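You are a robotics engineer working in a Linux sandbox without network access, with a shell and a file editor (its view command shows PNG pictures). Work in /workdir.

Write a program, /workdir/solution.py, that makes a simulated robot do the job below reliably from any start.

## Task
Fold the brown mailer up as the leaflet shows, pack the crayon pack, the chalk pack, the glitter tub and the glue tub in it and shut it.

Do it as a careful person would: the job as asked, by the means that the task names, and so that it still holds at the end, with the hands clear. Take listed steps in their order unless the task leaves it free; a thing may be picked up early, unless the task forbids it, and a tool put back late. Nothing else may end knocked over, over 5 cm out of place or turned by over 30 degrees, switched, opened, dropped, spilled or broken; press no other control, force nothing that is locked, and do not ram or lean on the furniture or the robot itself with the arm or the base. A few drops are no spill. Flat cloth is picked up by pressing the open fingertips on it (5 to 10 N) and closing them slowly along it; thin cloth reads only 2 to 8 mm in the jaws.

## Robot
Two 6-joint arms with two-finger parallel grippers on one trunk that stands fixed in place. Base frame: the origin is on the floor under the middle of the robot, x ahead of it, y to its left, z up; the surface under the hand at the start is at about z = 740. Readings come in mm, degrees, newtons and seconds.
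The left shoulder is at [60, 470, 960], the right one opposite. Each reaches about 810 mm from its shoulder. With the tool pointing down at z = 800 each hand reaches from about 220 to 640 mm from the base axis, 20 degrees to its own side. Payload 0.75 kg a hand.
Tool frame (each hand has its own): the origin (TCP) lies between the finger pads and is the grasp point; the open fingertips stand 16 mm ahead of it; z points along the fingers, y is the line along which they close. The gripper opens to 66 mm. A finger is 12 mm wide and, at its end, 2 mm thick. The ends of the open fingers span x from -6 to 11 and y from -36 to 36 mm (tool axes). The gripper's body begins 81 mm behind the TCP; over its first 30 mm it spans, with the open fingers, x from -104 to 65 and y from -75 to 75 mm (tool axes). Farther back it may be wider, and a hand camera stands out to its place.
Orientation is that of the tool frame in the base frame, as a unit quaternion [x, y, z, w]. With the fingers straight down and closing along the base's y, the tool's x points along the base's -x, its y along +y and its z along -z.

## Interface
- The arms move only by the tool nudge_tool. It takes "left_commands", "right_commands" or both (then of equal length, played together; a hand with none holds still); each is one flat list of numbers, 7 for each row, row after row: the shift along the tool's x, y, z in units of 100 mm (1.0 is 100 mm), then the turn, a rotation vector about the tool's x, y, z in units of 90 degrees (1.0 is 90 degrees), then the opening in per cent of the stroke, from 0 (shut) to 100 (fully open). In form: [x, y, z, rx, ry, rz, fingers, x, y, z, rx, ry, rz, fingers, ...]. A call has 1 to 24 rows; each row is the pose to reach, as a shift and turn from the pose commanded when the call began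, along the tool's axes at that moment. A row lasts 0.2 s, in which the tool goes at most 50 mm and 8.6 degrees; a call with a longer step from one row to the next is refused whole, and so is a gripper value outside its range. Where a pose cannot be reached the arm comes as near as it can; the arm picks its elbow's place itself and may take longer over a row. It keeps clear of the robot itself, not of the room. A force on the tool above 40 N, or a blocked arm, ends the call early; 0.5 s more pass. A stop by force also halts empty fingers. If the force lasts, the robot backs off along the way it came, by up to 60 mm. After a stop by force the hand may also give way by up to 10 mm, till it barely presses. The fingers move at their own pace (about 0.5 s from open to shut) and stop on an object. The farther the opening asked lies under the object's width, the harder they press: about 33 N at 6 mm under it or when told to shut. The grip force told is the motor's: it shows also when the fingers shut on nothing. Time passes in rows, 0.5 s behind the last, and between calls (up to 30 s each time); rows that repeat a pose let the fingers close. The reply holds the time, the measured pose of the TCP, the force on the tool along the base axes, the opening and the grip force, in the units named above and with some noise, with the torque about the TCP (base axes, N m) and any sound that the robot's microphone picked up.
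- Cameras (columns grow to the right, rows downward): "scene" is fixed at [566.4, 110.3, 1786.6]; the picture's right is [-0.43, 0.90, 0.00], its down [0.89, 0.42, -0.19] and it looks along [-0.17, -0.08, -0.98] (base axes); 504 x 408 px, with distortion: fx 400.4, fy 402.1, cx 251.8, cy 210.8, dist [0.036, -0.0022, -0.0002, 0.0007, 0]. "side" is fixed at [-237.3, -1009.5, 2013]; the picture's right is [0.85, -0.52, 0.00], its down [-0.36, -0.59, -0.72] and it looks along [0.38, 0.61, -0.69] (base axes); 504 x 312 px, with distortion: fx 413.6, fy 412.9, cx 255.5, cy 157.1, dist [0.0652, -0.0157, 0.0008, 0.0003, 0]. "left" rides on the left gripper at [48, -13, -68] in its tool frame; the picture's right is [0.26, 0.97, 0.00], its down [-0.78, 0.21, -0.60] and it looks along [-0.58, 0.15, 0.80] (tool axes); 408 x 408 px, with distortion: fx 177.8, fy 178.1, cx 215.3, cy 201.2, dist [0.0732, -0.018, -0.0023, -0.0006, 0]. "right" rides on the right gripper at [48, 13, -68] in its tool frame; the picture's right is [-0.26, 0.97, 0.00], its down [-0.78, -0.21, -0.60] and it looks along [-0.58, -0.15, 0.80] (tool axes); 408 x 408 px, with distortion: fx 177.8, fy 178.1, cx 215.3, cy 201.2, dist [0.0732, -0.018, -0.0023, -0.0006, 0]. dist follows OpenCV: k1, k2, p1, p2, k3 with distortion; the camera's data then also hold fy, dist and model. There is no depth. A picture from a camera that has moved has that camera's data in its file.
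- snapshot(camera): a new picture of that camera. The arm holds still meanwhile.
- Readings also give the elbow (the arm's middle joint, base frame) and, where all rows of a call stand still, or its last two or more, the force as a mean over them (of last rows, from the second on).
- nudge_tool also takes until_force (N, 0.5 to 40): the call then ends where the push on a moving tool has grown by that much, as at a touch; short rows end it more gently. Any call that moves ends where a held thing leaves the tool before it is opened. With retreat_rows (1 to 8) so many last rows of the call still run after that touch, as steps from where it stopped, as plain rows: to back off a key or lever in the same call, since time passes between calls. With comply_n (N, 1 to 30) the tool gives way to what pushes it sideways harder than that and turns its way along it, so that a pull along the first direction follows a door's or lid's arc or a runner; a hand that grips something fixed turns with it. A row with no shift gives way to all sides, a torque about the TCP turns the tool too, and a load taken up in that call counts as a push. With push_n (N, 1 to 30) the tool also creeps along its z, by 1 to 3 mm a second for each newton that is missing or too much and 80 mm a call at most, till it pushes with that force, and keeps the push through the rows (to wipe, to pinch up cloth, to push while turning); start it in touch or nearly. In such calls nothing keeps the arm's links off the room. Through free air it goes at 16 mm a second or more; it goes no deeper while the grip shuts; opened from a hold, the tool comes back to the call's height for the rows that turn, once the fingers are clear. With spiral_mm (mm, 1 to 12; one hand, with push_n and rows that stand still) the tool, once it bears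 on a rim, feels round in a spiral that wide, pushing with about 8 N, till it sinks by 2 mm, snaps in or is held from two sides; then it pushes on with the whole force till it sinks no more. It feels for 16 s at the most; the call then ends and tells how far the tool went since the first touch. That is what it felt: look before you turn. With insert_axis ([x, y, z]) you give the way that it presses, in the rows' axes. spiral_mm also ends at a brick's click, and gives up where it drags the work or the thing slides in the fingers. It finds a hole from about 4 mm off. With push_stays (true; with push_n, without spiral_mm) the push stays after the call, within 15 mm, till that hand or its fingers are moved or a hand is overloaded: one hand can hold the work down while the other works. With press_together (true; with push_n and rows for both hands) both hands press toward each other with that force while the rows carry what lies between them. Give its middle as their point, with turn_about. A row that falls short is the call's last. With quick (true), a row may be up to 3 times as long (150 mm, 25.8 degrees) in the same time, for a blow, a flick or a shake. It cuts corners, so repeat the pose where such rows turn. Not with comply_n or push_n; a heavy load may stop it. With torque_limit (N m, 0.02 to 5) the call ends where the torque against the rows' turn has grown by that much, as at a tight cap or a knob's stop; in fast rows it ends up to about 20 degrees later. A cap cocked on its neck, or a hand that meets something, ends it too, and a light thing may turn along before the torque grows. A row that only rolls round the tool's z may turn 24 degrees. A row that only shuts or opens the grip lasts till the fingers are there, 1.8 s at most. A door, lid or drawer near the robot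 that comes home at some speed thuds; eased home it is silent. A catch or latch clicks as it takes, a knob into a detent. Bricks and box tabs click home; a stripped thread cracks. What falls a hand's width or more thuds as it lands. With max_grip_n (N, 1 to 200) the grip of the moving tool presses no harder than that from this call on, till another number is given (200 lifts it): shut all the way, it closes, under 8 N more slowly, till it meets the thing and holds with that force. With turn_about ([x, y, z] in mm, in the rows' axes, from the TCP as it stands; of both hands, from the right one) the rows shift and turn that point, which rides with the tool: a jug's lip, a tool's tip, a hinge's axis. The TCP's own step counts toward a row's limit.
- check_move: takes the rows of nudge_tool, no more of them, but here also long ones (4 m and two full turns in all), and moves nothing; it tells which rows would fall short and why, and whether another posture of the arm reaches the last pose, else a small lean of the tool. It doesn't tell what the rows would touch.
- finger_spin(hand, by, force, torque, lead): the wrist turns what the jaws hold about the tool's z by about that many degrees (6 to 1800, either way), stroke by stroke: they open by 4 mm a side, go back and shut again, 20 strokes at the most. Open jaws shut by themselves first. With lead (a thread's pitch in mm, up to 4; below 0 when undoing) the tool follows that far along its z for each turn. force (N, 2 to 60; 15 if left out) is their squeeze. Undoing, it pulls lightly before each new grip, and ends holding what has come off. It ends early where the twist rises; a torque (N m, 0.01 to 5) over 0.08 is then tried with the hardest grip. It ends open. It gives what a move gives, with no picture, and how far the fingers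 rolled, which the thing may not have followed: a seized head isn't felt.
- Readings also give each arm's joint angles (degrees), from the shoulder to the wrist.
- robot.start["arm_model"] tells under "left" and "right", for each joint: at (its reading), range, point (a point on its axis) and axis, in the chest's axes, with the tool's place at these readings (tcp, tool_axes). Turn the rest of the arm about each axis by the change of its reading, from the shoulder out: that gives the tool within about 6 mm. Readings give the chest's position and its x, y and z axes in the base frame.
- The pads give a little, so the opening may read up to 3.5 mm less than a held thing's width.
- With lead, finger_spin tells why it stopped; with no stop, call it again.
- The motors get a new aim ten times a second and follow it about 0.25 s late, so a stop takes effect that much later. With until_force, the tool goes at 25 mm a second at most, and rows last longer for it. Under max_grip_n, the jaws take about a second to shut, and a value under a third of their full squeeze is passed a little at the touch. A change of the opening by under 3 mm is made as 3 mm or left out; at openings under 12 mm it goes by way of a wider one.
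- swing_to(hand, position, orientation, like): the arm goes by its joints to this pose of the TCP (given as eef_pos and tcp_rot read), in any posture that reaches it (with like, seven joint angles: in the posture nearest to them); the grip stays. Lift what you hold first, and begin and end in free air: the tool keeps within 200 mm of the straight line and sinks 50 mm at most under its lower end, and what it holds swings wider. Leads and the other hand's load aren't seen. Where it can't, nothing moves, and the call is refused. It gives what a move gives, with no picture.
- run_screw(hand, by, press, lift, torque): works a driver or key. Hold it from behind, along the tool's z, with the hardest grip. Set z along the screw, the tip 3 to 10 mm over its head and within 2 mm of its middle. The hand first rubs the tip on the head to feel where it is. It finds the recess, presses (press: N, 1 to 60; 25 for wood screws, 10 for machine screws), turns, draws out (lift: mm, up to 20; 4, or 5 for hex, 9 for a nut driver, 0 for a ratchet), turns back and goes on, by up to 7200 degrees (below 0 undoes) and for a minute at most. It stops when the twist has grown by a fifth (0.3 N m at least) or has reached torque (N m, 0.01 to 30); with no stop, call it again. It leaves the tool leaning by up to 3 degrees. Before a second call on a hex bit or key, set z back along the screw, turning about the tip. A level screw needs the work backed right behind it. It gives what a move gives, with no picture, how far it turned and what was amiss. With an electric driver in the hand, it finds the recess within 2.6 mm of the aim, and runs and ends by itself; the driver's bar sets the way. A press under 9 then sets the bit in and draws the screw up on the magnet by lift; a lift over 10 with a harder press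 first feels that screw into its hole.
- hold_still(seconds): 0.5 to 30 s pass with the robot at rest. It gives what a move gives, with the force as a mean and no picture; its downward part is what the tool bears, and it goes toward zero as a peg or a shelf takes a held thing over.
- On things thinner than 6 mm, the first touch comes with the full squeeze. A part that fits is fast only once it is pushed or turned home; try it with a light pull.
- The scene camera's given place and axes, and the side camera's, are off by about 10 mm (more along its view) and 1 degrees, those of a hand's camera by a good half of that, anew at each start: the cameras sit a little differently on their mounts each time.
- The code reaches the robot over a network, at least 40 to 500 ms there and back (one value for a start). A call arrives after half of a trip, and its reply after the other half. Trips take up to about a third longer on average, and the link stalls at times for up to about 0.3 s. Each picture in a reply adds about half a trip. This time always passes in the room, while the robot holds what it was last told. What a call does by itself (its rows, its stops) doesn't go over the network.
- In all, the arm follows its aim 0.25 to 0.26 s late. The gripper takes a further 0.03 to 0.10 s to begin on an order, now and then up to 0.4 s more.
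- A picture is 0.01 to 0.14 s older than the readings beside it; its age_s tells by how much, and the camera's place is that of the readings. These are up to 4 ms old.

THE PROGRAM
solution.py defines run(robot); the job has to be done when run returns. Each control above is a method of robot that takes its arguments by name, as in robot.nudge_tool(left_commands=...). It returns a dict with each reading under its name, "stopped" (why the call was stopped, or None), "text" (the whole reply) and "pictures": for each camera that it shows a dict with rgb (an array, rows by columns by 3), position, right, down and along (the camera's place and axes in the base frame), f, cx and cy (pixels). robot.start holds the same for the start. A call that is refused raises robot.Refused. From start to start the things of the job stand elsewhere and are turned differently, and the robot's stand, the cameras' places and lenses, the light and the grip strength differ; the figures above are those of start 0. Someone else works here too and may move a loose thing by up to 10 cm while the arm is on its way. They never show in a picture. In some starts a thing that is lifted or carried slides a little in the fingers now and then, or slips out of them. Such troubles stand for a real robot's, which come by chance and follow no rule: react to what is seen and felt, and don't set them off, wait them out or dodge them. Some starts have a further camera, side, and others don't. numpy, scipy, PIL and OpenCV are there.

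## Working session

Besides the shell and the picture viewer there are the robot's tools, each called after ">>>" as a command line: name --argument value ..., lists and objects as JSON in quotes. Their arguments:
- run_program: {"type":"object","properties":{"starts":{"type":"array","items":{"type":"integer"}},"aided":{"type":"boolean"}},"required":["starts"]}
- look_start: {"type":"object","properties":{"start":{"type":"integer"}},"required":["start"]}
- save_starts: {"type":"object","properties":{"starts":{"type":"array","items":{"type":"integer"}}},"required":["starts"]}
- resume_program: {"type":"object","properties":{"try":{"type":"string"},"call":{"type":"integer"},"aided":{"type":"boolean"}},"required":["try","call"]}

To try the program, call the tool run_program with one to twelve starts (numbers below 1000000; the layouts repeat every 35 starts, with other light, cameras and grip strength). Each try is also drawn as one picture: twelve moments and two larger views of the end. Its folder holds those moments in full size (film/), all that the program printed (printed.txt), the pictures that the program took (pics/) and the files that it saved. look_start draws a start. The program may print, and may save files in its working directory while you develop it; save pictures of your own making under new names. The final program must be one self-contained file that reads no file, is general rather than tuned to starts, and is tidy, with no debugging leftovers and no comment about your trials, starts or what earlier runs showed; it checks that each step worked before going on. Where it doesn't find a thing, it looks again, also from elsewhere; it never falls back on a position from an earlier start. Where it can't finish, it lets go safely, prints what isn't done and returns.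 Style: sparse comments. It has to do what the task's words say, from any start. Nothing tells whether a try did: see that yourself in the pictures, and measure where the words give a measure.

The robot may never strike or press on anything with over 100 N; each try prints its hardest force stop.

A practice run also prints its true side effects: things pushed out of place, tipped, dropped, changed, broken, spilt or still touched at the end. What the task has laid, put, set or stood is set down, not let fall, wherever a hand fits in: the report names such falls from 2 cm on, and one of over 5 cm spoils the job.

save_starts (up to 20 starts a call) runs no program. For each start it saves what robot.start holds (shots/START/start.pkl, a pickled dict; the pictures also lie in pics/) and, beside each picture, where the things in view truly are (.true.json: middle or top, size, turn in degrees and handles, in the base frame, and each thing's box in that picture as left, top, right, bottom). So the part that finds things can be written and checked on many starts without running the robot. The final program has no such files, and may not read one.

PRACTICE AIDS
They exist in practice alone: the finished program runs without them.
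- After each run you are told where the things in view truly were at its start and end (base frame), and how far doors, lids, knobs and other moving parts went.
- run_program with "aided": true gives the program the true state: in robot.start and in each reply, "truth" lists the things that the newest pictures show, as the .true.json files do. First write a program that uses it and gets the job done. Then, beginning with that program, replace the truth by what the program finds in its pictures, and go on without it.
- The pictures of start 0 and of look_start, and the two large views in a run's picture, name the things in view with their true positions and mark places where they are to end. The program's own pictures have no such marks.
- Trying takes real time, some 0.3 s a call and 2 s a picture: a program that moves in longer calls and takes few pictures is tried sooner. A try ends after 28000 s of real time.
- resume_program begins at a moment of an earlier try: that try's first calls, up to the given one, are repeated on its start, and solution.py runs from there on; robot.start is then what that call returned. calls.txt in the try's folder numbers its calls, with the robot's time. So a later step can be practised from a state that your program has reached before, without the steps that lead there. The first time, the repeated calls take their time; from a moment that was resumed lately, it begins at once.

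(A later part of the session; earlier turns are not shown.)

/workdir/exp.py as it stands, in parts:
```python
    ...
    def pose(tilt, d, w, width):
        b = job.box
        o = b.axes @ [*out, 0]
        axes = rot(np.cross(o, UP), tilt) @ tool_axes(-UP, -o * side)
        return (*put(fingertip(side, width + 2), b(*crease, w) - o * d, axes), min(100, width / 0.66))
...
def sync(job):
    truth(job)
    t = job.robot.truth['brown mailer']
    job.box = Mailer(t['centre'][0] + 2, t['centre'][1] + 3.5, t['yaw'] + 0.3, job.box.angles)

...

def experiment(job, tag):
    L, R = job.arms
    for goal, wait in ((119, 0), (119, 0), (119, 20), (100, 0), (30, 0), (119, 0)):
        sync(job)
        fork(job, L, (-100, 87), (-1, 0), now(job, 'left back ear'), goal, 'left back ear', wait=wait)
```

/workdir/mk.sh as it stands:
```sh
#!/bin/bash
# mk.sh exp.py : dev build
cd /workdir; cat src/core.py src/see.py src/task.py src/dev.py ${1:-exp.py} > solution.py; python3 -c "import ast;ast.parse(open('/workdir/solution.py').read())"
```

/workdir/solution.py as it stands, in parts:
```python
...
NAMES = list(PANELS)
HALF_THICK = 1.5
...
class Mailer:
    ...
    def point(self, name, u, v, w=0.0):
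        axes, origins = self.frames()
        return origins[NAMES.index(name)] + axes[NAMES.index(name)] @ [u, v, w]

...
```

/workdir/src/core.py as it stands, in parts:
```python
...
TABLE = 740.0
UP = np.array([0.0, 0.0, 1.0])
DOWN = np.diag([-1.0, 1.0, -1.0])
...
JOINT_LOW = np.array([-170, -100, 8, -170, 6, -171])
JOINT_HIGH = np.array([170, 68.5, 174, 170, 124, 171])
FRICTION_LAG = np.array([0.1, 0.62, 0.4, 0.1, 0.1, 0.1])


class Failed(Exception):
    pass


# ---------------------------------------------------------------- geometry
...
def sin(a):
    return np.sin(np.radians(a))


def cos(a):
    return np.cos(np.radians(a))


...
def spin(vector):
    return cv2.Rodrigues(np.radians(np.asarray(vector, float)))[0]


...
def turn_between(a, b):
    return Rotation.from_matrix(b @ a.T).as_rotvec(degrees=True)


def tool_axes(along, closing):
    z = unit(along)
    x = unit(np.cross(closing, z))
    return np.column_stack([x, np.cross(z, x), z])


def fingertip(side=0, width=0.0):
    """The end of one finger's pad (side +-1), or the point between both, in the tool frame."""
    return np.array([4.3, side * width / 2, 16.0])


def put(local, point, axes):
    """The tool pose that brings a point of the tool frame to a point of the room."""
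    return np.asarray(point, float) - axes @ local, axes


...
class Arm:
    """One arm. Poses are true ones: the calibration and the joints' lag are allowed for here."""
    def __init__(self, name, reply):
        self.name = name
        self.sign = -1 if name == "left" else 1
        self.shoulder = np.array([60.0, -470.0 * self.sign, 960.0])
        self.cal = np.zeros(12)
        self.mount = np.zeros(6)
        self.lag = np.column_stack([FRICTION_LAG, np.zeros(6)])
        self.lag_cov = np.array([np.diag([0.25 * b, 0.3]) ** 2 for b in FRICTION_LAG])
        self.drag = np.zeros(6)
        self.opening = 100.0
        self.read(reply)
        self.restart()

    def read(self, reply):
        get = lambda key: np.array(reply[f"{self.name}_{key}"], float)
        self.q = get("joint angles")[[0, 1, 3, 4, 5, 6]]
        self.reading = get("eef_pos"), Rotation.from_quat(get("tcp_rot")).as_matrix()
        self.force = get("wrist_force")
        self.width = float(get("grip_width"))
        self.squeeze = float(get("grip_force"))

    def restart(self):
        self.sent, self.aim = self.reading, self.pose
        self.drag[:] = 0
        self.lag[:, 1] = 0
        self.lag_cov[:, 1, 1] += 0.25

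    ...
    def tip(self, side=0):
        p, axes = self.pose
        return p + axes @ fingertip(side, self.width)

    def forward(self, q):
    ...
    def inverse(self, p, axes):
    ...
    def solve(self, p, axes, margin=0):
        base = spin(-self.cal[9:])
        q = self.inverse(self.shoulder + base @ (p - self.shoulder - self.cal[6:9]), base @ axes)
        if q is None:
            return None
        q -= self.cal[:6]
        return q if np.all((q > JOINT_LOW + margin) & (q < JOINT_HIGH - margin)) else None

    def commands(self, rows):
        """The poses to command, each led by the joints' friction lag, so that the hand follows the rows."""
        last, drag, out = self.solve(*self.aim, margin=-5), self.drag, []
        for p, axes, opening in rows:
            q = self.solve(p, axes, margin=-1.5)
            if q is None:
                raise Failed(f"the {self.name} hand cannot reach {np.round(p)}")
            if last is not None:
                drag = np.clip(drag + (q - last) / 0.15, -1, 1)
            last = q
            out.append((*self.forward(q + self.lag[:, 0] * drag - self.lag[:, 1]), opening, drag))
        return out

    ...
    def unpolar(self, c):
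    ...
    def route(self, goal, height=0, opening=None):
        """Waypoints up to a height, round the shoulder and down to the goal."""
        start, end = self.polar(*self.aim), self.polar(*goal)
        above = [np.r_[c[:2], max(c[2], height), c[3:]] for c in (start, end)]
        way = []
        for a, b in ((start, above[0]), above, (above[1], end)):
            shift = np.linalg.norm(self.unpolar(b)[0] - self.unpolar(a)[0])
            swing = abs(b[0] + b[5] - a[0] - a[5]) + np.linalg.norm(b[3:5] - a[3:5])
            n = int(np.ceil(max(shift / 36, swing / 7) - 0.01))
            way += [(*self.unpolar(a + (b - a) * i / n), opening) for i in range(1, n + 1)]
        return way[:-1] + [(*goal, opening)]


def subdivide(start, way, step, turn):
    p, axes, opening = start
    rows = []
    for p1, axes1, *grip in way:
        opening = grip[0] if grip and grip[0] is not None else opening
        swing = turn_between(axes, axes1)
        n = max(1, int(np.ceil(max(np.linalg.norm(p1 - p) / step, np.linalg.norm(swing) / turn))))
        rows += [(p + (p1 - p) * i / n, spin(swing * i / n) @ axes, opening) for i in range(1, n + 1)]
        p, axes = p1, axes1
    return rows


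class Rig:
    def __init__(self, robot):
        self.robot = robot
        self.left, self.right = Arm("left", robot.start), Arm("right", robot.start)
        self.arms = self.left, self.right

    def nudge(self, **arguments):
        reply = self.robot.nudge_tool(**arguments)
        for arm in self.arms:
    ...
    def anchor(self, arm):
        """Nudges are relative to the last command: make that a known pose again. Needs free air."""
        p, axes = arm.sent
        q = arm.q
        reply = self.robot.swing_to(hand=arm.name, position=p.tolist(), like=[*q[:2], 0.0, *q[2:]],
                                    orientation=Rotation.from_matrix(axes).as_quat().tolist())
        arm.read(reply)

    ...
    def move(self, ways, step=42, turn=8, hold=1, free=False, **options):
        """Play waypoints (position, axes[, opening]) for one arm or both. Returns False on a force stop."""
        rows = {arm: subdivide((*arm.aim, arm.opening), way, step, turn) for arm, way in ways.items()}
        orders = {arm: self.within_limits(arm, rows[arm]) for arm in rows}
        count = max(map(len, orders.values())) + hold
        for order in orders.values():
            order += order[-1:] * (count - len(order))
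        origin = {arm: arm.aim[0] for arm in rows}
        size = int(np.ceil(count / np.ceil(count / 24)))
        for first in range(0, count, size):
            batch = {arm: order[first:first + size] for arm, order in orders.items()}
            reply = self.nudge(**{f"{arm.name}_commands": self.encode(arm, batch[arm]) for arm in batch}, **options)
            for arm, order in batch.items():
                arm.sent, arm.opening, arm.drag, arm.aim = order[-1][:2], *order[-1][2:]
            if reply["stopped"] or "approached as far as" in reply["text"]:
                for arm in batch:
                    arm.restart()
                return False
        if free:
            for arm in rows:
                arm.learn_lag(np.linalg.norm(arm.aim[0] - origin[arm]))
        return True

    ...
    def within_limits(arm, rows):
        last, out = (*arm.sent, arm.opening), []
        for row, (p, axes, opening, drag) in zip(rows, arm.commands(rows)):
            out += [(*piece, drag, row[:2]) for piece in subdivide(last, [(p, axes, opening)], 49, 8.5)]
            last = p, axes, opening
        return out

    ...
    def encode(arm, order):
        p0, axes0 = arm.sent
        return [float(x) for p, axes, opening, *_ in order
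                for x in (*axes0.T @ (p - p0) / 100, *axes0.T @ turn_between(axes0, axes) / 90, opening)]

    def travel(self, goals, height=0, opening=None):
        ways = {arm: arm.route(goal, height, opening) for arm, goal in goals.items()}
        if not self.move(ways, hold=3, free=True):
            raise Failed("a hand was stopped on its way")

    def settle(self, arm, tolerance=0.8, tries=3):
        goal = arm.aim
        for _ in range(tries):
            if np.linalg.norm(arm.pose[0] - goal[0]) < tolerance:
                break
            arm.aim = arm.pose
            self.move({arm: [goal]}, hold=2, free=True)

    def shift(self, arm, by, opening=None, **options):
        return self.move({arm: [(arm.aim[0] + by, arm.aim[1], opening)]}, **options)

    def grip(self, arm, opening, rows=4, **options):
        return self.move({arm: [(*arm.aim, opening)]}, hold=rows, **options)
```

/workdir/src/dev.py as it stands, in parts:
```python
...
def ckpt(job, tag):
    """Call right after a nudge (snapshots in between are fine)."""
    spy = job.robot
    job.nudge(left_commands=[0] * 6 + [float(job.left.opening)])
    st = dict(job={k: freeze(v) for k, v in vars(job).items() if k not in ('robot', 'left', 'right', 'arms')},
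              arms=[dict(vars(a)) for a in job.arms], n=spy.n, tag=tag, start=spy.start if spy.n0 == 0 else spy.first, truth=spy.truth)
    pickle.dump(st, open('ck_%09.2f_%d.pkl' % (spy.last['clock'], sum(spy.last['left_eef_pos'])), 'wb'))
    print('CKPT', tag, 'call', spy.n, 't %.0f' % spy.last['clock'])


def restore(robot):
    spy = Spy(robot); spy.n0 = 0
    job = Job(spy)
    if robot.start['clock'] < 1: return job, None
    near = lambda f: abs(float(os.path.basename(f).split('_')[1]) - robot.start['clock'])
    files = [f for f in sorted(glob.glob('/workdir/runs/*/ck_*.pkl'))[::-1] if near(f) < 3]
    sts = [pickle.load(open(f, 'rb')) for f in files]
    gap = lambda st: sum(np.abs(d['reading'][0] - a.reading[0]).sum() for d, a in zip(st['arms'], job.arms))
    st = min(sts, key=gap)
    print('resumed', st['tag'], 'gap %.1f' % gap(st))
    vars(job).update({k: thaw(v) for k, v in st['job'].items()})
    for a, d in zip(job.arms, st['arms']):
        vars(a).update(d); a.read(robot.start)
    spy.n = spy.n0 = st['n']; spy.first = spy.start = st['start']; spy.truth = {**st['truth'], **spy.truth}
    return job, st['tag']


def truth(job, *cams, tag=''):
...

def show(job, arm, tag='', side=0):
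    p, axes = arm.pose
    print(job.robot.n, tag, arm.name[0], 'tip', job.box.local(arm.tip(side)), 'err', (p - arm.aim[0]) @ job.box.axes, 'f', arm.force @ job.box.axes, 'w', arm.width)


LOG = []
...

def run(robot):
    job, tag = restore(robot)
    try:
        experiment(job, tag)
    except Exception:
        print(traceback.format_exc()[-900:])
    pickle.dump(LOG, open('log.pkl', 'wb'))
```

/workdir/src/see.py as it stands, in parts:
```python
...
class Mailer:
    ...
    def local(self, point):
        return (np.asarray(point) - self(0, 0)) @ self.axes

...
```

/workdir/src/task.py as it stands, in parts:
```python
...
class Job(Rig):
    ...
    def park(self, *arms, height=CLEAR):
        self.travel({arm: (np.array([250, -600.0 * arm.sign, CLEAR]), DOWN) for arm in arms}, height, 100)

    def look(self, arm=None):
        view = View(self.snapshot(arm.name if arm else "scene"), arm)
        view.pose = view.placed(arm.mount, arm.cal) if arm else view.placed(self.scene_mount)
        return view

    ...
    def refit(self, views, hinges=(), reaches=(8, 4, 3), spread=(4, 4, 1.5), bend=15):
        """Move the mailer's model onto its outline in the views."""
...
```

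View /workdir/runs/028_start27/film.png

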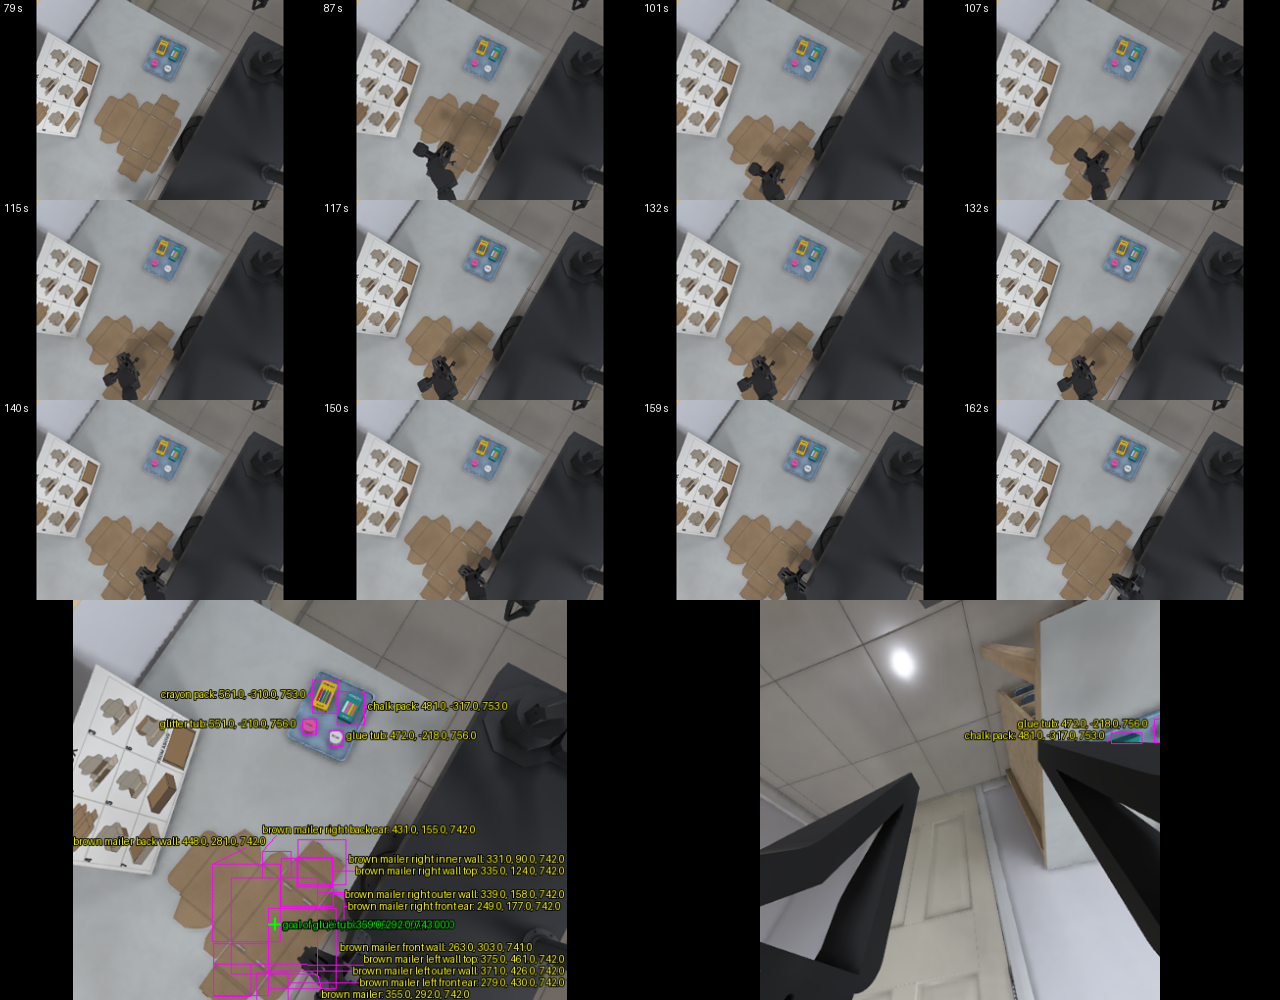

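```bash
cd /workdir && cat dq.py | head -30; head -c 900 runs/029_start27/calls.txt; echo; tail -3 runs/029_start27/calls.txt | cut -c1-300
```

```text
import sys,glob,pickle
exec(open('lib0.py').read())
np.set_printoptions(precision=2,suppress=True,linewidth=170)
log=pickle.load(open(glob.glob(f'runs/{sys.argv[1]}*/log.pkl')[0],'rb')); h=sys.argv[2]
for e in log:
    if 'rows' not in e or h not in e['rows']: continue
    p,R,g,mp,mR,q,f,w=e[h]; qc=ik(h,p,R); qm=ik(h,mp,mR)
    qs=np.array([ik(h,r[0],r[1]) for r in e['rows'][h]]); d=qs[-1]-qs[max(0,len(qs)-5)]
    print(e['n'],'dq',qm-qc,'dir',''.join('+' if x>0.05 else '-' if x<-0.05 else '0' for x in d),'f',f,'rd-ik',(q[[0,1,3,4,5,6]]-qm).round(1) if len(sys.argv)>3 else '')
1 0.8 s swing_to
2 1.8 s swing_to
3 5.2 s nudge_tool
4 8.5 s nudge_tool
5 8.7 s snapshot
6 12.7 s nudge_tool
7 12.9 s snapshot
8 16.6 s nudge_tool
9 16.7 s snapshot
10 20.8 s nudge_tool
11 21.0 s snapshot
12 26.2 s nudge_tool
13 26.4 s snapshot
14 30.4 s nudge_tool
15 30.5 s snapshot
16 34.6 s nudge_tool
17 34.8 s snapshot
18 38.4 s nudge_tool
19 41.7 s nudge_tool
20 45.6 s nudge_tool
21 49.3 s nudge_tool
22 49.5 s snapshot
23 53.6 s nudge_tool
24 53.8 s snapshot
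25 58.0 s nudge_tool
26 58.1 s snapshot
27 63.3 s nudge_tool
28 63.5 s snapshot
29 67.8 s nudge_tool
30 68.0 s snapshot
31 71.9 s nudge_tool
32 72.0 s snapshot
33 75.8 s nudge_tool
34 79.3 s nudge_tool
35 84.2 s nudge_tool
36 87.5 s nudge_tool
37 90.5 s nudge_tool
38 91.8 s nudge_tool
39 93.1 s nudge_tool
40 94.4 s nudge_tool
41 96.3 s nudge_tool
42 101.0 s nudge_tool
43 103.3 s nudge_tool
44 103.4 s snapshot
45 104.4 s nudge_to
139 279.8 s nudge_tool
140 282.5 s nudge_tool
141 282.6 s snapshot
```

```bash
cd /workdir && cat > tmp/kp.py <<'E'
import glob,pickle,numpy as np
exec(open('src/core.py').read())
np.set_printoptions(precision=2,suppress=True,linewidth=170)
st=pickle.load(open('shots/0/start.pkl','rb'))
arms={'left':Arm('left',st),'right':Arm('right',st)}
def jac(arm,q):
    p,a=arm.forward(q); J=[]
    for e in np.eye(6):
        p1,a1=arm.forward(q+0.01*e); J.append(np.r_[(p1-p)/1000/np.radians(0.01),turn_between(a,a1)/0.01])
    return np.array(J).T
A=[];B=[]
for f in sorted(glob.glob('runs/01[2-8]*/log.pkl')):
    log=pickle.load(open(f,'rb'))
    for e in log:
        if not isinstance(e,dict) or 'rows' not in e: continue
        for h in e['rows']:
            if h not in e: continue
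            p,R,g,mp,mR,q,F,w=e[h]; arm=arms['left' if h[0] in 'lL' else 'right']
            qc,qm=arm.inverse(np.array(p),R),arm.inverse(np.array(mp),mR)
            if qc is None or qm is None or np.abs(qc-qm).max()>8: continue
            M=np.linalg.inv(jac(arm,qm)).T[:3]*np.radians(qm-qc)
            A.append(M);B.append(F)
A=np.vstack(A);B=np.concatenate(B);w=np.ones(len(B))
for i in range(10):
    k=np.linalg.lstsq(A*w[:,None],B*w,rcond=None)[0]; r=A@k-B; w=1/np.sqrt(1+(r/1.0)**2)
print(len(B),k,np.median(abs(r)),np.std(B), np.sqrt(np.diag(np.linalg.inv((A*w[:,None]).T@(A*w[:,None])))))
E
python3 tmp/kp.py
```

```text
777 [105.28 158.9   25.47  39.85 -17.32 -31.73] 2.719212615293812 7.166627466790675 [4.42 2.3  3.   6.7  5.51 4.88]
```

```bash
cd /workdir && python3 - <<'E'
s=open('src/dev.py').read()
s=s.replace("def run(robot):","""MOVES = []
_move = Rig.move
def logged_move(job, ways, **kw):
    ok = _move(job, ways, **kw)
    r = job.robot.last
    for a in ways:
        MOVES.append(dict(n=job.robot.n, arm=a.name, ok=ok, sent=a.sent, reading=a.reading, q=a.q, f=a.force, t=r[a.name + '_wrist_torque'], aim=a.aim, pose=a.pose))
    return ok
Rig.move = logged_move


def run(robot):""")
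s=s.replace("    pickle.dump(LOG, open('log.pkl', 'wb'))","    pickle.dump(LOG, open('log.pkl', 'wb')); pickle.dump(MOVES, open('moves.pkl', 'wb'))")
open('src/dev.py','w').write(s)
s=open('exp.py').read()
s=s[:s.index('def experiment')]
s+='''
CORNER = {1: np.array([8.0, 0, 16.5]), -1: np.array([-1.0, 0, 15.5])}
def slot_pose(m, s, lean, w):
    """lean>0: hand's top leans toward +u; the small camera's side is down"""
    along = -UP * cos(lean) - m.u * sin(lean)
    axes = tool_axes(along, m.v * np.sign(lean))
    if axes[2, 0] > 0: axes = tool_axes(along, -m.v * np.sign(lean))
    return put(CORNER[1], m(95 * s, 0, w), axes)

def experiment(job, tag):
    L, R = job.arms
    sync(job)
    b = job.box; g = Mailer(370, 300, -17)
    job.travel({L: slot_pose(b, 1, -20, 70)}, TABLE + 110, 100)
    print(job.refit([job.look(L)], spread=(6, 6, 2), reaches=(12, 8, 5, 3))[::2]); b = job.box
    job.move({L: [slot_pose(b, 1, -20, 8)]}, step=10, hold=2, free=True); job.settle(L)
    corner = lambda: job.box.local(L.pose[0] + L.pose[1] @ CORNER[1])
    job.move({L: [slot_pose(b, 1, -20, -1)]}, step=2, hold=2); print(corner(), L.force); job.look(L)
    job.grip(L, 30, rows=7, max_grip_n=8); print(corner(), L.force, L.width); job.look(L)
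    job.move({L: [slot_pose(b, 1, -20, 2)]}, step=2, hold=1); print(corner(), L.force, L.width)
    job.move({L: [slot_pose(Mailer(b.x + 15, b.y + 6, -57), 1, -20, 2), slot_pose(g, 1, -20, 2)]}, step=12, turn=4, hold=2); print(L.force, L.width)
    truth(job, 'left', 'scene')
    job.grip(L, 80, max_grip_n=200); job.shift(L, UP * 40)
    sync(job); ckpt(job, 'carried'); b = job.box
    at = lambda d: put(fingertip(), b(0, 0, 3) + d, tool_axes(-UP, b.v))
    job.travel({L: at(UP * 10)}, 0, 0); job.settle(L)
    for d in ((0, 0, -5), (0, 0, -10), (8, 0, -10), (-8, 0, -10), (0, 15, -10), (0, -15, -10), (0, 30, -10), (0, 50, -10), (0, 0, -10)):
        job.move({L: [at(np.array(d))]}, step=4, hold=2); print(d, L.tip() - b(0, 0, 3), L.force)
    truth(job, 'scene'); job.shift(L, UP * 40)
'''
open('exp.py','w').write(s)
E
./mk.sh
```

```text
(no output)
```

>>> resume_program --try "027_start27" --call 45 --aided true

```text
start 27: the program ran to its end; ended at 162 s after 33 calls; force stops 0; side effects: none; picture: runs/030_start27/film.png
truly, at the start (base frame, mm): brown mailer middle [369.0, 146.0, 741.0], turned -89.0 degrees; crayon pack middle [561.0, -310.0, 753.0], turned -171.0 degrees; brown mailer inside top [373.0, 146.0, 743.0], turned -89.0 degrees; chalk pack middle [481.0, -317.0, 753.0], turned -176.0 degrees; glitter tub middle [551.0, -210.0, 756.0], turned -174.0 degrees; glue tub middle [472.0, -218.0, 756.0], turned -174.0 degrees; brown mailer right outer wall middle [371.0, 11.0, 741.0], turned to 0.0 degrees (shut 90.0, open 0.0); brown mailer right wall top middle [372.0, -23.0, 741.0], turned to 0.0 degrees (shut 90.0, open 0.0); brown mailer right front ear middle [280.0, 17.0, 741.0], turned to -0.0 degrees (shut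 90.0, open 0.0); brown mailer right inner wall middle [373.0, -58.0, 741.0], turned to 0.0 degrees (shut 90.0, open 0.0); brown mailer right back ear middle [463.0, 21.0, 741.0], turned to 0.0 degrees (shut 90.0, open 0.0); brown mailer front wall middle [276.0, 145.0, 741.0], turned to 0.0 degrees (shut 90.0, open 0.0); brown mailer back wall middle [462.0, 148.0, 741.0], turned to -0.0 degrees (shut 90.0, open 0.0); brown mailer right lid wing middle [556.0, 34.0, 741.0], turned to 0.0 degrees (shut 90.0, open 0.0); brown mailer lid middle [553.0, 150.0, 741.0], turned to -0.0 degrees (shut 90.0, open 0.0); brown mailer left outer wall middle [366.0, 281.0, 741.0], turned to 0.0 degrees (shut 90.0, open 0.0)
truly, at the end (base frame, mm): brown mailer middle [376.0, 305.0, 741.0], turned -17.0 degrees; crayon pack middle [561.0, -310.0, 753.0], turned -171.0 degrees; brown mailer inside top [378.0, 308.0, 743.0], turned -17.0 degrees; chalk pack middle [481.0, -317.0, 753.0], turned -176.0 degrees; glitter tub middle [551.0, -210.0, 756.0], turned -174.0 degrees; glue tub middle [472.0, -218.0, 756.0], turned -174.0 degrees; brown mailer front wall middle [350.0, 216.0, 742.0], turned to 0.0 degrees (shut 90.0, open 0.0); brown mailer back wall middle [403.0, 394.0, 742.0], turned to 0.0 degrees (shut 90.0, open 0.0); brown mailer left outer wall middle [247.0, 344.0, 742.0], turned to 0.0 degrees (shut 90.0, open 0.0); brown mailer right outer wall middle [506.0, 266.0, 742.0], turned to 0.0 degrees (shut 90.0, open 0.0); brown mailer left front ear middle [228.0, 254.0, 742.0], turned to 0.0 degrees (shut 90.0, open 0.0); brown mailer right front ear middle [472.0, 180.0, 742.0], turned to 0.0 degrees (shut 90.0, open 0.0); brown mailer left back ear middle [281.0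, 429.0, 742.0], turned to 0.5 degrees (shut 90.0, open 0.0); brown mailer left wall top middle [214.0, 354.0, 742.0], turned to 0.0 degrees (shut 90.0, open 0.0); brown mailer right back ear middle [525.0, 356.0, 742.0], turned to 0.0 degrees (shut 90.0, open 0.0); brown mailer right wall top middle [539.0, 256.0, 742.0], turned to 0.0 degrees (shut 90.0, open 0.0)
truly, parts that move: brown mailer right outer wall turns from 90 (shut) to 0 (open) degrees: 0 at the start, 0 to 0 on the way, 0 at the end; brown mailer right wall top turns from 90 (shut) to 0 (open) degrees: 0 at the start, 0 to 0 on the way, 0 at the end; brown mailer right front ear turns from 90 (shut) to 0 (open) degrees: -0 at the start, -0 to -0 on the way, 0 at the end; brown mailer right inner wall turns from 90 (shut) to 0 (open) degrees: 0 at the start, 0 to 0 on the way, 0 at the end; brown mailer right back ear turns from 90 (shut) to 0 (open) degrees: 0 at the start, 0 to 0 on the way, 0 at the end; brown mailer front wall turns from 90 (shut) to 0 (open) degrees: 0 at the start, 0 to 0 on the way, 0 at the end; brown mailer back wall turns from 90 (shut) to 0 (open) degrees: -0 at the start, -0 to 0.1 on the way, 0 at the end; brown mailer right lid wing turns from 90 (shut) to 0 (open) degrees: 0 at the start, 0 to 0 on the way, 0 at the end
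resumed dragged gap 0.7
46   | [340.0, 287.0, 742.0] -97.0 0
(array([ 0.1, -4. , -0.2]), np.int64(27))
[95.1  0.6  0.6] [-0.8  1.9  8.2]
[94.9  1.9  0.5] [-3.7  2.3  6. ] 38.2
[94.3  0.7  1.8] [ 5.4 -4.  -9.4] 38.2
[-7.6  4.9  4.2] 38.2
59   | [366.0, 298.0, 742.0] -17.0 0
62   | [364.0, 299.0, 742.0] -17.0 0
CKPT carried call 63 t 134
(0, 0, -5) [ 0.3 -0.7 -1.3] [-5.   3.4 19.8]
(0, 0, -10) [ 0.8 -1.  -1.4] [-10.8   6.3  34. ]
(8, 0, -10) [ 6.8 -3.3 -1.3] [-17.4   7.4  30.6]
(-8, 0, -10) [ 2.9 -2.9 -0.9] [10.1 -3.3  6. ]
(0, 15, -10) [ 4.8  2.6 -1.1] [ 1.9 -5.8  6.8]
(0, -15, -10) [ 9.2 -6.2 -1. ] [-8.9 12.6 26.5]
(0, 30, -10) [ 5.7 18.7 -1.4] [ 3.8 -6.8  7.6]
(0, 50, -10) [ 6.1 37.4 -1.3] [ 5.1 -8.5  8.6]
(0, 0, -10) [11.3 11.  -1.1] [-6.8 12.5 28.2]
77   | [377.0, 306.0, 741.0] -17.0 0
```

```bash
cd /workdir
cat > tmp/kp.py <<'E'
import glob,pickle,numpy as np,sys
exec(open('src/core.py').read())
np.set_printoptions(precision=2,suppress=True,linewidth=170)
st=pickle.load(open('shots/0/start.pkl','rb'))
arm=Arm('left',st)
def jac(arm,q):
    p,a=arm.forward(q); J=[]
    for e in np.eye(6):
        p1,a1=arm.forward(q+0.01*e); J.append(np.r_[(p1-p)/1000/np.radians(0.01),turn_between(a,a1)/0.01])
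    return np.array(J).T
D=[];T=[]
for e in pickle.load(open(glob.glob(f'runs/{sys.argv[1]}*/moves.pkl')[0],'rb')):
    qc,qm=arm.inverse(*e['sent']),arm.inverse(*e['reading'])
    tau=jac(arm,qm).T@np.r_[e['f'],e['t']]
    print(e['n'],qm-qc,tau); D.append(np.radians(qm-qc));T.append(tau)
D=np.array(D);T=np.array(T)
print([np.polyfit(D[:,j],T[:,j],1).round(2) for j in range(6)])
E
python3 tmp/kp.py 030
```

```text
47 [-0.24 -0.03  0.3  -0.26 -0.02  0.06] [-0.28 -1.97 -1.65  0.08 -0.11 -0.08]
49 [-0.02  0.33  0.36 -0.09 -0.18 -0.04] [-0.11 -0.98 -0.16 -0.09  0.34 -0.08]
50 [ 0.27  1.62  0.04 -0.21 -0.24 -0.04] [-0.12  1.37 -1.81  0.2  -1.33  0.  ]
51 [ 0.24  1.56 -0.02 -0.44 -0.1   0.07] [-0.37  1.55 -1.39  0.19 -1.28  0.08]
52 [ 0.1   0.1   0.09 -0.32  0.25  0.23] [-0.1  -2.49 -0.5   0.02  0.63 -0.05]
54 [-0.05  0.13  0.14  0.32 -0.04 -0.32] [ 0.29 -1.64  0.54  0.08  0.57  0.07]
56 [ 0.    1.65  0.03  0.11 -0.14 -0.05] [-0.62  2.05 -1.34  0.14 -1.48  0.07]
57 [ 0.07  0.37  0.57  0.78  0.03 -0.74] [-0.46 -0.38  2.53  0.1   1.14  0.08]
60 [ 0.04  0.37  0.6   1.08 -0.06 -1.02] [ 0.2   0.03 -0.09 -0.1   0.03 -0.1 ]
61 [-0.13  1.7   0.76  0.18 -0.35 -0.54] [ 0.32  2.65  0.31 -0.04 -0.51 -0.09]
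64 [-0.3   0.03  0.06  0.1   0.06 -0.44] [-0.22 -0.88 -0.49 -0.08 -0.2  -0.01]
65 [-0.28  0.07  0.04  0.12  0.5  -0.14] [-0.21 -1.22  0.2   0.06  0.69  0.07]
66 [-0.19  0.62  0.09 -0.18  0.34  0.3 ] [-0.04 -0.36 -0.02 -0.14  0.28 -0.07]
67 [-0.11  1.2   0.06 -0.01  0.41 -0.31] [-0.2   1.22  0.41 -0.22 -0.11 -0.08]
68 [-0.09 -0.45  0.04 -0.08  0.97  0.23] [-0.25 -5.34 -0.21  0.05  1.73  0.06]
69 [-0.07 -1.24  0.07 -0.16  1.67  0.31] [-0.13 -8.92  0.41  0.06  3.21  0.04]
70 [ 0.63 -1.35  0.71 -0.2   1.16  0.75] [ 0.78 -7.17  3.11  0.15  3.92 -0.07]
71 [-0.62  0.21 -0.53 -0.25 -0.05  0.03] [-0.76 -3.94 -5.41 -0.18 -1.82  0.03]
72 [ 1.43  0.04 -0.27  0.18 -0.14  0.44] [ 1.47 -3.3  -3.15  0.53 -0.89  0.03]
73 [-1.97 -1.3   0.54 -0.67  0.65 -0.75] [-2.38 -6.77  1.57 -0.82  2.87 -0.04]
74 [ 1.15  0.19 -0.4   0.63 -0.02 -0.07] [ 1.56 -3.61 -3.83  0.52 -0.96  0.  ]
75 [ 1.4   0.15 -0.41  0.82 -0.06 -0.07] [ 2.01 -4.26 -4.75  0.63 -1.32 -0.01]
76 [-2.43 -1.25  0.42 -0.75  0.5  -0.42] [-2.94 -7.53  0.54 -0.92  2.55  0.03]
78 [ 0.01  1.46  0.63 -0.18 -0.34  0.03] [ 0.33  2.49  0.78 -0.06 -0.57 -0.1 ]
[array([68.51, -0.04]), array([192.06,  -2.92]), array([279.45,  -1.4 ]), array([25.44, -0.  ]), array([149.61,  -0.22]), array([ 0.6 , -0.01])]
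```

```bash
cd /workdir && python3 - <<'E'
s=open('src/core.py').read()
s=s.replace("""FRICTION_LAG = np.array([0.1, 0.62, 0.4, 0.1, 0.1, 0.1])
""","""FRICTION_LAG = np.array([0.1, 0.62, 0.4, 0.1, 0.1, 0.1])
JOINT_STIFFNESS = np.array([69, 265, 260, 60, 115, 60.0])
NO_LOAD = np.zeros(3)
BODY = np.array([(x, s * y, z) for s in (1, -1) for x, y, z in (
    (28, 75, -78), (-28, 75, -78), (28, 75, -110), (-28, 75, -110), (68, 25, -68), (68, 25, -95),
    (-125, 22, -97), (-125, 22, -150), (-60, 22, -150), (35, 30, -200), (-35, 30, -200))], float)
""")
s=s.replace("""        self.sent, self.aim = self.reading, self.pose
""","""        self.sent, self.aim, self.load = self.reading, self.pose, NO_LOAD
""")
s=s.replace('''    def commands(self, rows):
        """The poses to command, each led by the joints' friction lag, so that the hand follows the rows."""
        last, drag, out = self.solve(*self.aim, margin=-5), self.drag, []
        for p, axes, opening in rows:
            q = self.solve(p, axes, margin=-1.5)
            if q is None:
                raise Failed(f"the {self.name} hand cannot reach {np.round(p)}")
            if last is not None:
''','''    def room(self, poses):
        """How far the worst of these poses is from a joint's limit or the robot's plate; below 0 it won't do."""
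        worst = np.inf
        for p, axes, *_ in poses:
            q = self.solve(p, axes)
            if q is None:
                return -1
            body = p + BODY @ axes.T
            plate = np.maximum(body[:, 0] - 186, body[:, 2] - 842).min()
            worst = min(worst, (q - JOINT_LOW).min(), (JOINT_HIGH - q).min(), plate)
        return worst

    def loaded(self, p, axes, load, margin=-1.5):
        """The joints' aim that holds a pose while the fingertips push with a force."""
        q = self.solve(p, axes, margin)
        if q is None or not load.any():
            return q
        tips = np.array([a + b @ fingertip() for a, b in map(self.forward, q + np.vstack([np.zeros(6), 0.01 * np.eye(6)]))])
        levers = (tips[1:] - tips[0]) / 1000 / np.radians(0.01)
        return q + np.degrees(levers @ load / JOINT_STIFFNESS)

    def commands(self, rows):
        """The poses to command, each led by the joints' friction lag, so that the hand follows the rows."""
        last, drag, out = self.loaded(*self.aim, self.load, -5), self.drag, []
        for p, axes, opening, load in rows:
            q = self.loaded(p, axes, load)
            if q is None:
                raise Failed(f"the {self.name} hand cannot reach {np.round(p)}")
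            if last is not None:
''')
s=s.replace("way += [(*self.unpolar(a + (b - a) * i / n), opening) for i in range(1, n + 1)]\n        return way[:-1] + [(*goal, opening)]",
"way += [(*self.unpolar(a + (b - a) * i / n), opening, NO_LOAD) for i in range(1, n + 1)]\n        return way[:-1] + [(*goal, opening, NO_LOAD)]")
a=s.index("def subdivide"); b=s.index("class Rig")
s=s[:a]+'''def subdivide(start, way, step, turn):
    """Rows along waypoints (position, axes[, opening[, load]]); what is left out or None stays as it was."""
    p, axes, opening, load = start
    rows = []
    for waypoint in way:
        p1, axes1, opening1, load1 = (*waypoint, None, None)[:4]
        opening, load1 = opening if opening1 is None else opening1, load if load1 is None else load1
        swing = turn_between(axes, axes1)
        n = max(1, int(np.ceil(max(np.linalg.norm(p1 - p) / step, np.linalg.norm(swing) / turn,
                                   np.linalg.norm(load1 - load) / 5))))
        rows += [(p + (p1 - p) * t, spin(swing * t) @ axes, opening, load + (load1 - load) * t)
                 for t in np.arange(1, n + 1) / n]
        p, axes, load = p1, axes1, load1
    return rows


'''+s[b:]
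s=s.replace("subdivide((*arm.aim, arm.opening), way, step, turn)","subdivide((*arm.aim, arm.opening, arm.load), way, step, turn)")
s=s.replace("arm.sent, arm.opening, arm.drag, arm.aim = order[-1][:2], *order[-1][2:]","arm.sent, arm.opening, arm.drag, arm.aim, arm.load = order[-1][:2], *order[-1][2:]")
s=s.replace('''        last, out = (*arm.sent, arm.opening), []
        for row, (p, axes, opening, drag) in zip(rows, arm.commands(rows)):
            out += [(*piece, drag, row[:2]) for piece in subdivide(last, [(p, axes, opening)], 49, 8.5)]
            last = p, axes, opening
''','''        last, out = (*arm.sent, arm.opening, NO_LOAD), []
        for row, (p, axes, opening, drag) in zip(rows, arm.commands(rows)):
            out += [(*piece[:3], drag, row[:2], row[3]) for piece in subdivide(last, [(p, axes, opening)], 49, 8.5)]
            last = p, axes, opening, NO_LOAD
''')
s=s.replace('''        """Play waypoints (position, axes[, opening]) for one arm or both. Returns False on a force stop."""''','''        """Play waypoints for one arm or both. Returns False on a force stop."""''')
# openings in mm from here on
s=s.replace("self.opening = 100.0","self.opening = OPEN").replace("/ 90, opening)]","/ 90, 100 * opening / OPEN)]").replace("UP = np.array([0.0, 0.0, 1.0])","OPEN = 66.0\nUP = np.array([0.0, 0.0, 1.0])")
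open('src/core.py','w').write(s)
s=open('src/task.py').read()
s=s.replace("height, 100)","height, OPEN)")
open('src/task.py','w').write(s)
s=open('src/dev.py').read()
s=s.replace("[float(job.left.opening)]","[float(job.left.opening * 100 / OPEN)]").replace("        vars(a).update(d); a.read(robot.start)","        vars(a).update(d); a.read(robot.start)\n        if 'load' not in d: a.opening *= 0.66")
s=s.replace("def show(job","""def sync(job, *cams, tag=''):
    truth(job, *cams, tag=tag)
    T = job.robot.truth; t = T['brown mailer']
    angles = dict(job.box.angles)
    for k in NAMES[1:]:
        side, n = ('', k) if isinstance(k, str) else ('right ' if k[1] > 0 else 'left ', k[0])
        full = 'brown mailer ' + side + {'front': 'front wall', 'back': 'back wall', 'tuck': 'tuck flap', 'outer': 'outer wall', 'top': 'wall top', 'inner': 'inner wall', 'wing': 'lid wing'}.get(n, n)
        if full in job.robot.fresh: angles[k] = T[full]['now']
    off = getattr(job, 'off', (2, 2, 0.3))
    job.box = Mailer(t['centre'][0] + off[0], t['centre'][1] + off[1], t['yaw'] + off[2], angles)


def show(job""")
open('src/dev.py','w').write(s)
E
cp exp.py old/exp_030.py
cat > exp.py <<'E'
class Section:
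    """The upright plane across a crease. Angles rise from the table outside the crease and go on over it."""

    def __init__(self, box, u, v, out, flip=None):
        self.origin, self.out = box(u, v, HALF_THICK), box.axes @ [*out, 0]
        self.flip = flip or (1 if np.cross(self.out, UP) @ (self.origin - [60, 470, 0]) > 0 else -1)

    def way(self, angle):
        return self.out * cos(angle) + UP * sin(angle)

    def at(self, *links):
        return self.origin + sum(length * self.way(angle) for length, angle in zip(links[::2], links[1::2]))

    def hand(self, point, angle, width=0, finger=0, load=NO_LOAD):
        """The hand pointing back along an angle, with its inner (+1) or outer (-1) fingertip at a point."""
        axes = tool_axes(-self.way(angle), self.way(angle + 90) * self.flip)
        return (*put(fingertip(finger * self.flip, width), point, axes), width, load)


def prise(job, A, where, length, grip, press, tilt, gap=2.5):
    s = Section(job.box, *where)
    inside = 66 - gap - length
    hand = lambda d, w, t, width, load=NO_LOAD: s.hand(s.at(-d, 0, w, 90), 88.2 + t, width, 1, load)
    job.travel({A: hand(inside, 80, 0, 66)[:2]}, TABLE + 110, OPEN)
    print(job.refit([job.look(A)], spread=(6, 6, 2), reaches=(14, 8, 5, 3))[::2])
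    s = Section(job.box, *where)
    job.move({A: [hand(inside, 7, 0, 66)]}, step=12, hold=2, free=True); job.settle(A)
    job.move({A: [hand(inside, 1.5, 0, 66), hand(inside, 1.5, 0, 66, -press * UP)]}, step=3, hold=1)
    job.grip(A, 46, rows=6, max_grip_n=grip)
    w = A.width
    inside = -(A.tip(s.flip) - s.origin) @ s.out
    show(job, A, 'closed %.1f' % inside, s.flip)
    job.move({A: [(*hand(inside, 1.5, t, w)[:2], 46, -press * UP) for t in np.linspace(0, tilt, 8)[1:]]}, step=4, turn=4, hold=0); show(job, A, 'tilt', s.flip)
    truth(job, A.name)
    job.move({A: [(*hand(inside, 1.5, tilt - 8, w)[:2], w, NO_LOAD), hand(inside, 4.5, 20, 66), hand(inside, 8, 5, 66), hand(inside, 50, 0, 66)]}, step=8, turn=6, hold=1, max_grip_n=200)


def scoop(job, A, where, angle, length):
    s = Section(job.box, *where)
    depth = length * sin(angle) - 3.5
    low = lambda d, w: s.hand(s.at(length * cos(angle) - d, 0, w, 90), 44, 30, -1)
    job.travel({A: low(-10, 10)[:2]}, TABLE + 90, 30); job.settle(A)
    job.move({A: [low(-6, 0.5), low(depth, 0.5)]}, step=6, hold=1); show(job, A, 'under', -s.flip)
    r = length - 1.4 * depth - 2
    job.move({A: [(*s.hand(s.at(r, angle + 8), 44, 12)[:2], 12), s.hand(s.at(r, 40), 44, 0)]}, step=3, hold=3, max_grip_n=200); show(job, A, 'gripped')
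    return s, r


def front(job, L):
    where = (45, -61.5, (0, -1))
    s, r = scoop(job, L, where, job.box.angles['front'], 62.5); truth(job, 'left', tag='r %.0f' % r)
    swing = lambda r, a0, a1, press=4: [s.hand(s.at(r, a), a + 3, 0, 0, -press * UP) for a in np.linspace(a0, a1, 8)]
    job.move({L: swing(r, 42, 78)}, hold=0); truth(job, 'left')
    job.move({L: swing(r, 75, 42, 0) + [s.hand(s.at(r, 40), 44, 18), s.hand(s.at(r, 40), 44, 18), s.hand(s.at(24, 40), 44, 18), s.hand(s.at(24, 40), 44, 0)]}, step=6, hold=3); show(job, L, 'regrip'); truth(job, 'left')
    job.move({L: swing(24, 42, 90, 5)}, hold=0); show(job, L); truth(job, 'left')
    job.move({L: swing(24, 90, 135, 7)}, hold=1); show(job, L); truth(job, 'left')
    job.move({L: swing(24, 135, 75, 0) + [s.hand(s.at(24, 72), 75, 24), s.hand(s.at(28, 72), 75, 24), s.hand(s.at(85, 72), 80, 30)]}, step=10, hold=1)


def experiment(job, tag):
    L, R = job.arms
    job.anchor(L)
    sync(job)
    prise(job, L, (0, -61.5, (0, -1)), 51.5, 10, 22, 40, gap=5)
    sync(job, 'left', 'scene', tag='set'); ckpt(job, 'front prised')
    front(job, L)
    sync(job, 'left', 'scene', tag='set'); ckpt(job, 'front up')
    prise(job, L, (0, 244.3, (0, 1)), 54.4, 9, 20, 46)
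    sync(job, 'left', 'scene', tag='set'); ckpt(job, 'tuck prised')
E
./mk.sh; cat > tmp/chk.py <<'E'
import pickle
exec(open('solution.py').read())
L=Arm('left',pickle.load(open('shots/0/start.pkl','rb'))); b=Mailer(366,301,-17)
for where in ((0,-61.5,(0,-1)),(0,244.3,(0,1))):
    s=Section(b,*where); print(s.flip,[L.solve(*s.hand(s.at(24,a),a)[:2]) for a in (44,90,138)])
E
python3 tmp/chk.py
```

```text
-1 [array([  59.2,   44.9,   92.9,  -32.9,   79.1, -120.5]), array([  38.6,   23. ,  117.5,   -0. ,   39.5, -158.4]), array([  9.5,  34. , 121.8,  63.7,  55.2, 119.8])]
1 [array([-28.6,  48.5,  84.9,  30.4,  84.1, 120.8]), array([-10. ,  25. , 113.7,   0. ,  41.3, 153. ]), array([  18. ,   33.7,  122.4,  -69.2,   52.7, -120.6])]
```

```bash
cd /workdir && sed -i 's/(self.origin - \[60, 470, 0\]) > 0 else -1/(self.origin - [60, 470, 0]) < 0 else -1/' exp.py && ./mk.sh && python3 tmp/chk.py
```

```text
1 [array([ 58.5,  45.7,  91. , -33.2,  79.7,  58.5]), array([ 38.1,  24. , 115.6,  -0. ,  40.4,  21.1]), array([  9.7,  34.7, 119.8,  63.1,  55.7, -58.9])]
-1 [array([-27.9,  49.4,  82.9,  30.8,  84.7, -58.2]), array([ -9.4,  26. , 111.8,   0. ,  42.2, -26.4]), array([ 18. ,  34.4, 120.5, -68.3,  53.1,  57.9])]
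```

>>> resume_program --try "030_start27" --call 63 --aided true

```text
start 27: the program ran to its end; ended at 221 s after 48 calls; force stops 0; side effects: none; picture: runs/031_start27/film.png
truly, at the start (base frame, mm): brown mailer middle [369.0, 146.0, 741.0], turned -89.0 degrees; crayon pack middle [561.0, -310.0, 753.0], turned -171.0 degrees; brown mailer inside top [373.0, 146.0, 743.0], turned -89.0 degrees; chalk pack middle [481.0, -317.0, 753.0], turned -176.0 degrees; glitter tub middle [551.0, -210.0, 756.0], turned -174.0 degrees; glue tub middle [472.0, -218.0, 756.0], turned -174.0 degrees; brown mailer right outer wall middle [371.0, 11.0, 741.0], turned to 0.0 degrees (shut 90.0, open 0.0); brown mailer right wall top middle [372.0, -23.0, 741.0], turned to 0.0 degrees (shut 90.0, open 0.0); brown mailer right front ear middle [280.0, 17.0, 741.0], turned to -0.0 degrees (shut 90.0, open 0.0); brown mailer right inner wall middle [373.0, -58.0, 741.0], turned to 0.0 degrees (shut 90.0, open 0.0); brown mailer right back ear middle [463.0, 21.0, 741.0], turned to 0.0 degrees (shut 90.0, open 0.0); brown mailer front wall middle [276.0, 145.0, 741.0], turned to 0.0 degrees (shut 90.0, open 0.0); brown mailer back wall middle [462.0, 148.0, 741.0], turned to -0.0 degrees (shut 90.0, open 0.0); brown mailer right lid wing middle [556.0, 34.0, 741.0], turned to 0.0 degrees (shut 90.0, open 0.0); brown mailer lid middle [553.0, 150.0, 741.0], turned to -0.0 degrees (shut 90.0, open 0.0); brown mailer left outer wall middle [366.0, 281.0, 741.0], turned to 0.0 degrees (shut 90.0, open 0.0)
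truly, at the end (base frame, mm): brown mailer middle [365.0, 304.0, 742.0], turned -16.0 degrees; crayon pack middle [561.0, -310.0, 753.0], turned -171.0 degrees; brown mailer inside top [366.0, 308.0, 743.0], turned -16.0 degrees; chalk pack middle [481.0, -317.0, 753.0], turned -176.0 degrees; glitter tub middle [551.0, -210.0, 756.0], turned -174.0 degrees; glue tub middle [472.0, -218.0, 756.0], turned -174.0 degrees; brown mailer tuck flap middle [440.0, 566.0, 743.0], turned to 2.3 degrees (shut 90.0, open 0.0); brown mailer lid middle [416.0, 482.0, 741.0], turned to 0.0 degrees (shut 90.0, open 0.0); brown mailer right lid wing middle [527.0, 451.0, 742.0], turned to 0.6 degrees (shut 90.0, open 0.0); brown mailer left lid wing middle [305.0, 514.0, 742.0], turned to 0.4 degrees (shut 90.0, open 0.0); brown mailer back wall middle [391.0, 394.0, 742.0], turned to -0.0 degrees (shut 90.0, open 0.0); brown mailer right back ear middle [513.0, 357.0, 742.0], turned to 0.7 degrees (shut 90.0, open 0.0); brown mailer left back ear middle [268.0, 428.0, 742.0], turned to 0.4 degrees (shut 90.0, open 0.0); brown mailer right outer wall middle [495.0, 267.0, 742.0], turned to 0.3 degrees (shut 90.0, open 0.0); brown mailer left outer wall middle [236.0, 341.0, 742.0], turned to -0.0 degrees (shut 90.0, open 0.0); brown mailer right wall top middle [529.0, 257.0, 742.0], turned to 0.0 degrees (shut 90.0, open 0.0)
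truly, parts that move: brown mailer right outer wall turns from 90 (shut) to 0 (open) degrees: 0 at the start, 0 to 0.7 on the way, 0.3 at the end; brown mailer right wall top turns from 90 (shut) to 0 (open) degrees: 0 at the start, 0 to 0 on the way, 0 at the end; brown mailer right front ear turns from 90 (shut) to 0 (open) degrees: -0 at the start, -1.6 to -0 on the way, -1.3 at the end; brown mailer right inner wall turns from 90 (shut) to 0 (open) degrees: 0 at the start, 0 to 0 on the way, 0 at the end; brown mailer right back ear turns from 90 (shut) to 0 (open) degrees: 0 at the start, 0 to 0.7 on the way, 0.7 at the end; brown mailer front wall turns from 90 (shut) to 0 (open) degrees: 0 at the start, 0 to 136.1 on the way, 71.7 at the end; brown mailer back wall turns from 90 (shut) to 0 (open) degrees: -0 at the start, -0 to 0.8 on the way, -0 at the end; brown mailer right lid wing turns from 90 (shut) to 0 (open) degrees: 0 at the start, 0 to 0.6 on the way, 0.6 at the end
resumed carried gap 0.4
65   | [364.0, 299.0, 742.0] -17.0 0
(array([-0.3,  0.2, -0.1]), np.int64(70))
72 closed 8.8 l tip [  0.6 -52.7   1.8] err [-0.   0.9 -1.3] f [ 2.6 -1.5 26.8] w 62.5
73 tilt l tip [  0.1 -56.3   3. ] err [-0.5 -1.2 -2.2] f [ 1.9 -2.6 23. ] w 55.4
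74  fw=43 | [364.0, 300.0, 741.0] -17.0 0
77 set fw=17 | [366.0, 305.0, 742.0] -17.0 0
CKPT front prised call 78 t 161
82 under l tip [  45.1 -109.1    1. ] err [ 0.2 -2.2 -1.1] f [ 10.8 -11.5  -6.6] w 29.9
83 gripped l tip [ 46.1 -92.2  27.9] err [ 1.  -0.   0.4] f [ 12.4 -11.2  -5.8] w 2.2
84 r 40 fw=39 bw=1 | [366.0, 305.0, 742.0] -17.0 1
86  fw=78 | [366.0, 306.0, 742.0] -17.0 0
87 regrip l tip [ 45.4 -79.   17. ] err [0.4 0.8 0. ] f [-2.   0.4  5. ] w 2.0
88  fw=42 | [366.0, 305.0, 742.0] -17.0 0
89  l tip [ 45.  -59.7  25.6] err [0.  1.6 0.1] f [ 9.7 -2.9 -1.5] w 2.0
90  row=1 rbe=1 fw=91 | [366.0, 306.0, 742.0] -17.0 1
91  l tip [ 44.8 -41.6  17.9] err [-0.2  2.8 -0.4] f [-7.7 -0.1 11.5] w 2.0
92  rfe=-2 rbe=1 fw=136 lfe=-2 | [367.0, 308.0, 741.0] -18.0 0
96 set rfe=-1 rbe=1 fw=72 lfe=-1 | [365.0, 305.0, 742.0] -16.0 0
CKPT front up call 97 t 192
(array([-2.6,  2.2, -0.4]), np.int64(21))
105 closed 9.6 l tip [ -1.2 234.7   0.7] err [-1.  -1.2 -2.4] f [ 0.2  1.  21.6] w 64.3
106 tilt l tip [ -1.8 235.9   2.3] err [-1.8 -4.2 -6.8] f [ 2.4  1.2 12.7] w 47.2
107  rbe=1 rlw=1 tf=2 | [366.0, 306.0, 742.0] -16.0 0
110 set rbe=1 rlw=1 tf=2 | [365.0, 304.0, 742.0] -16.0 0
CKPT tuck prised call 111 t 221
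```

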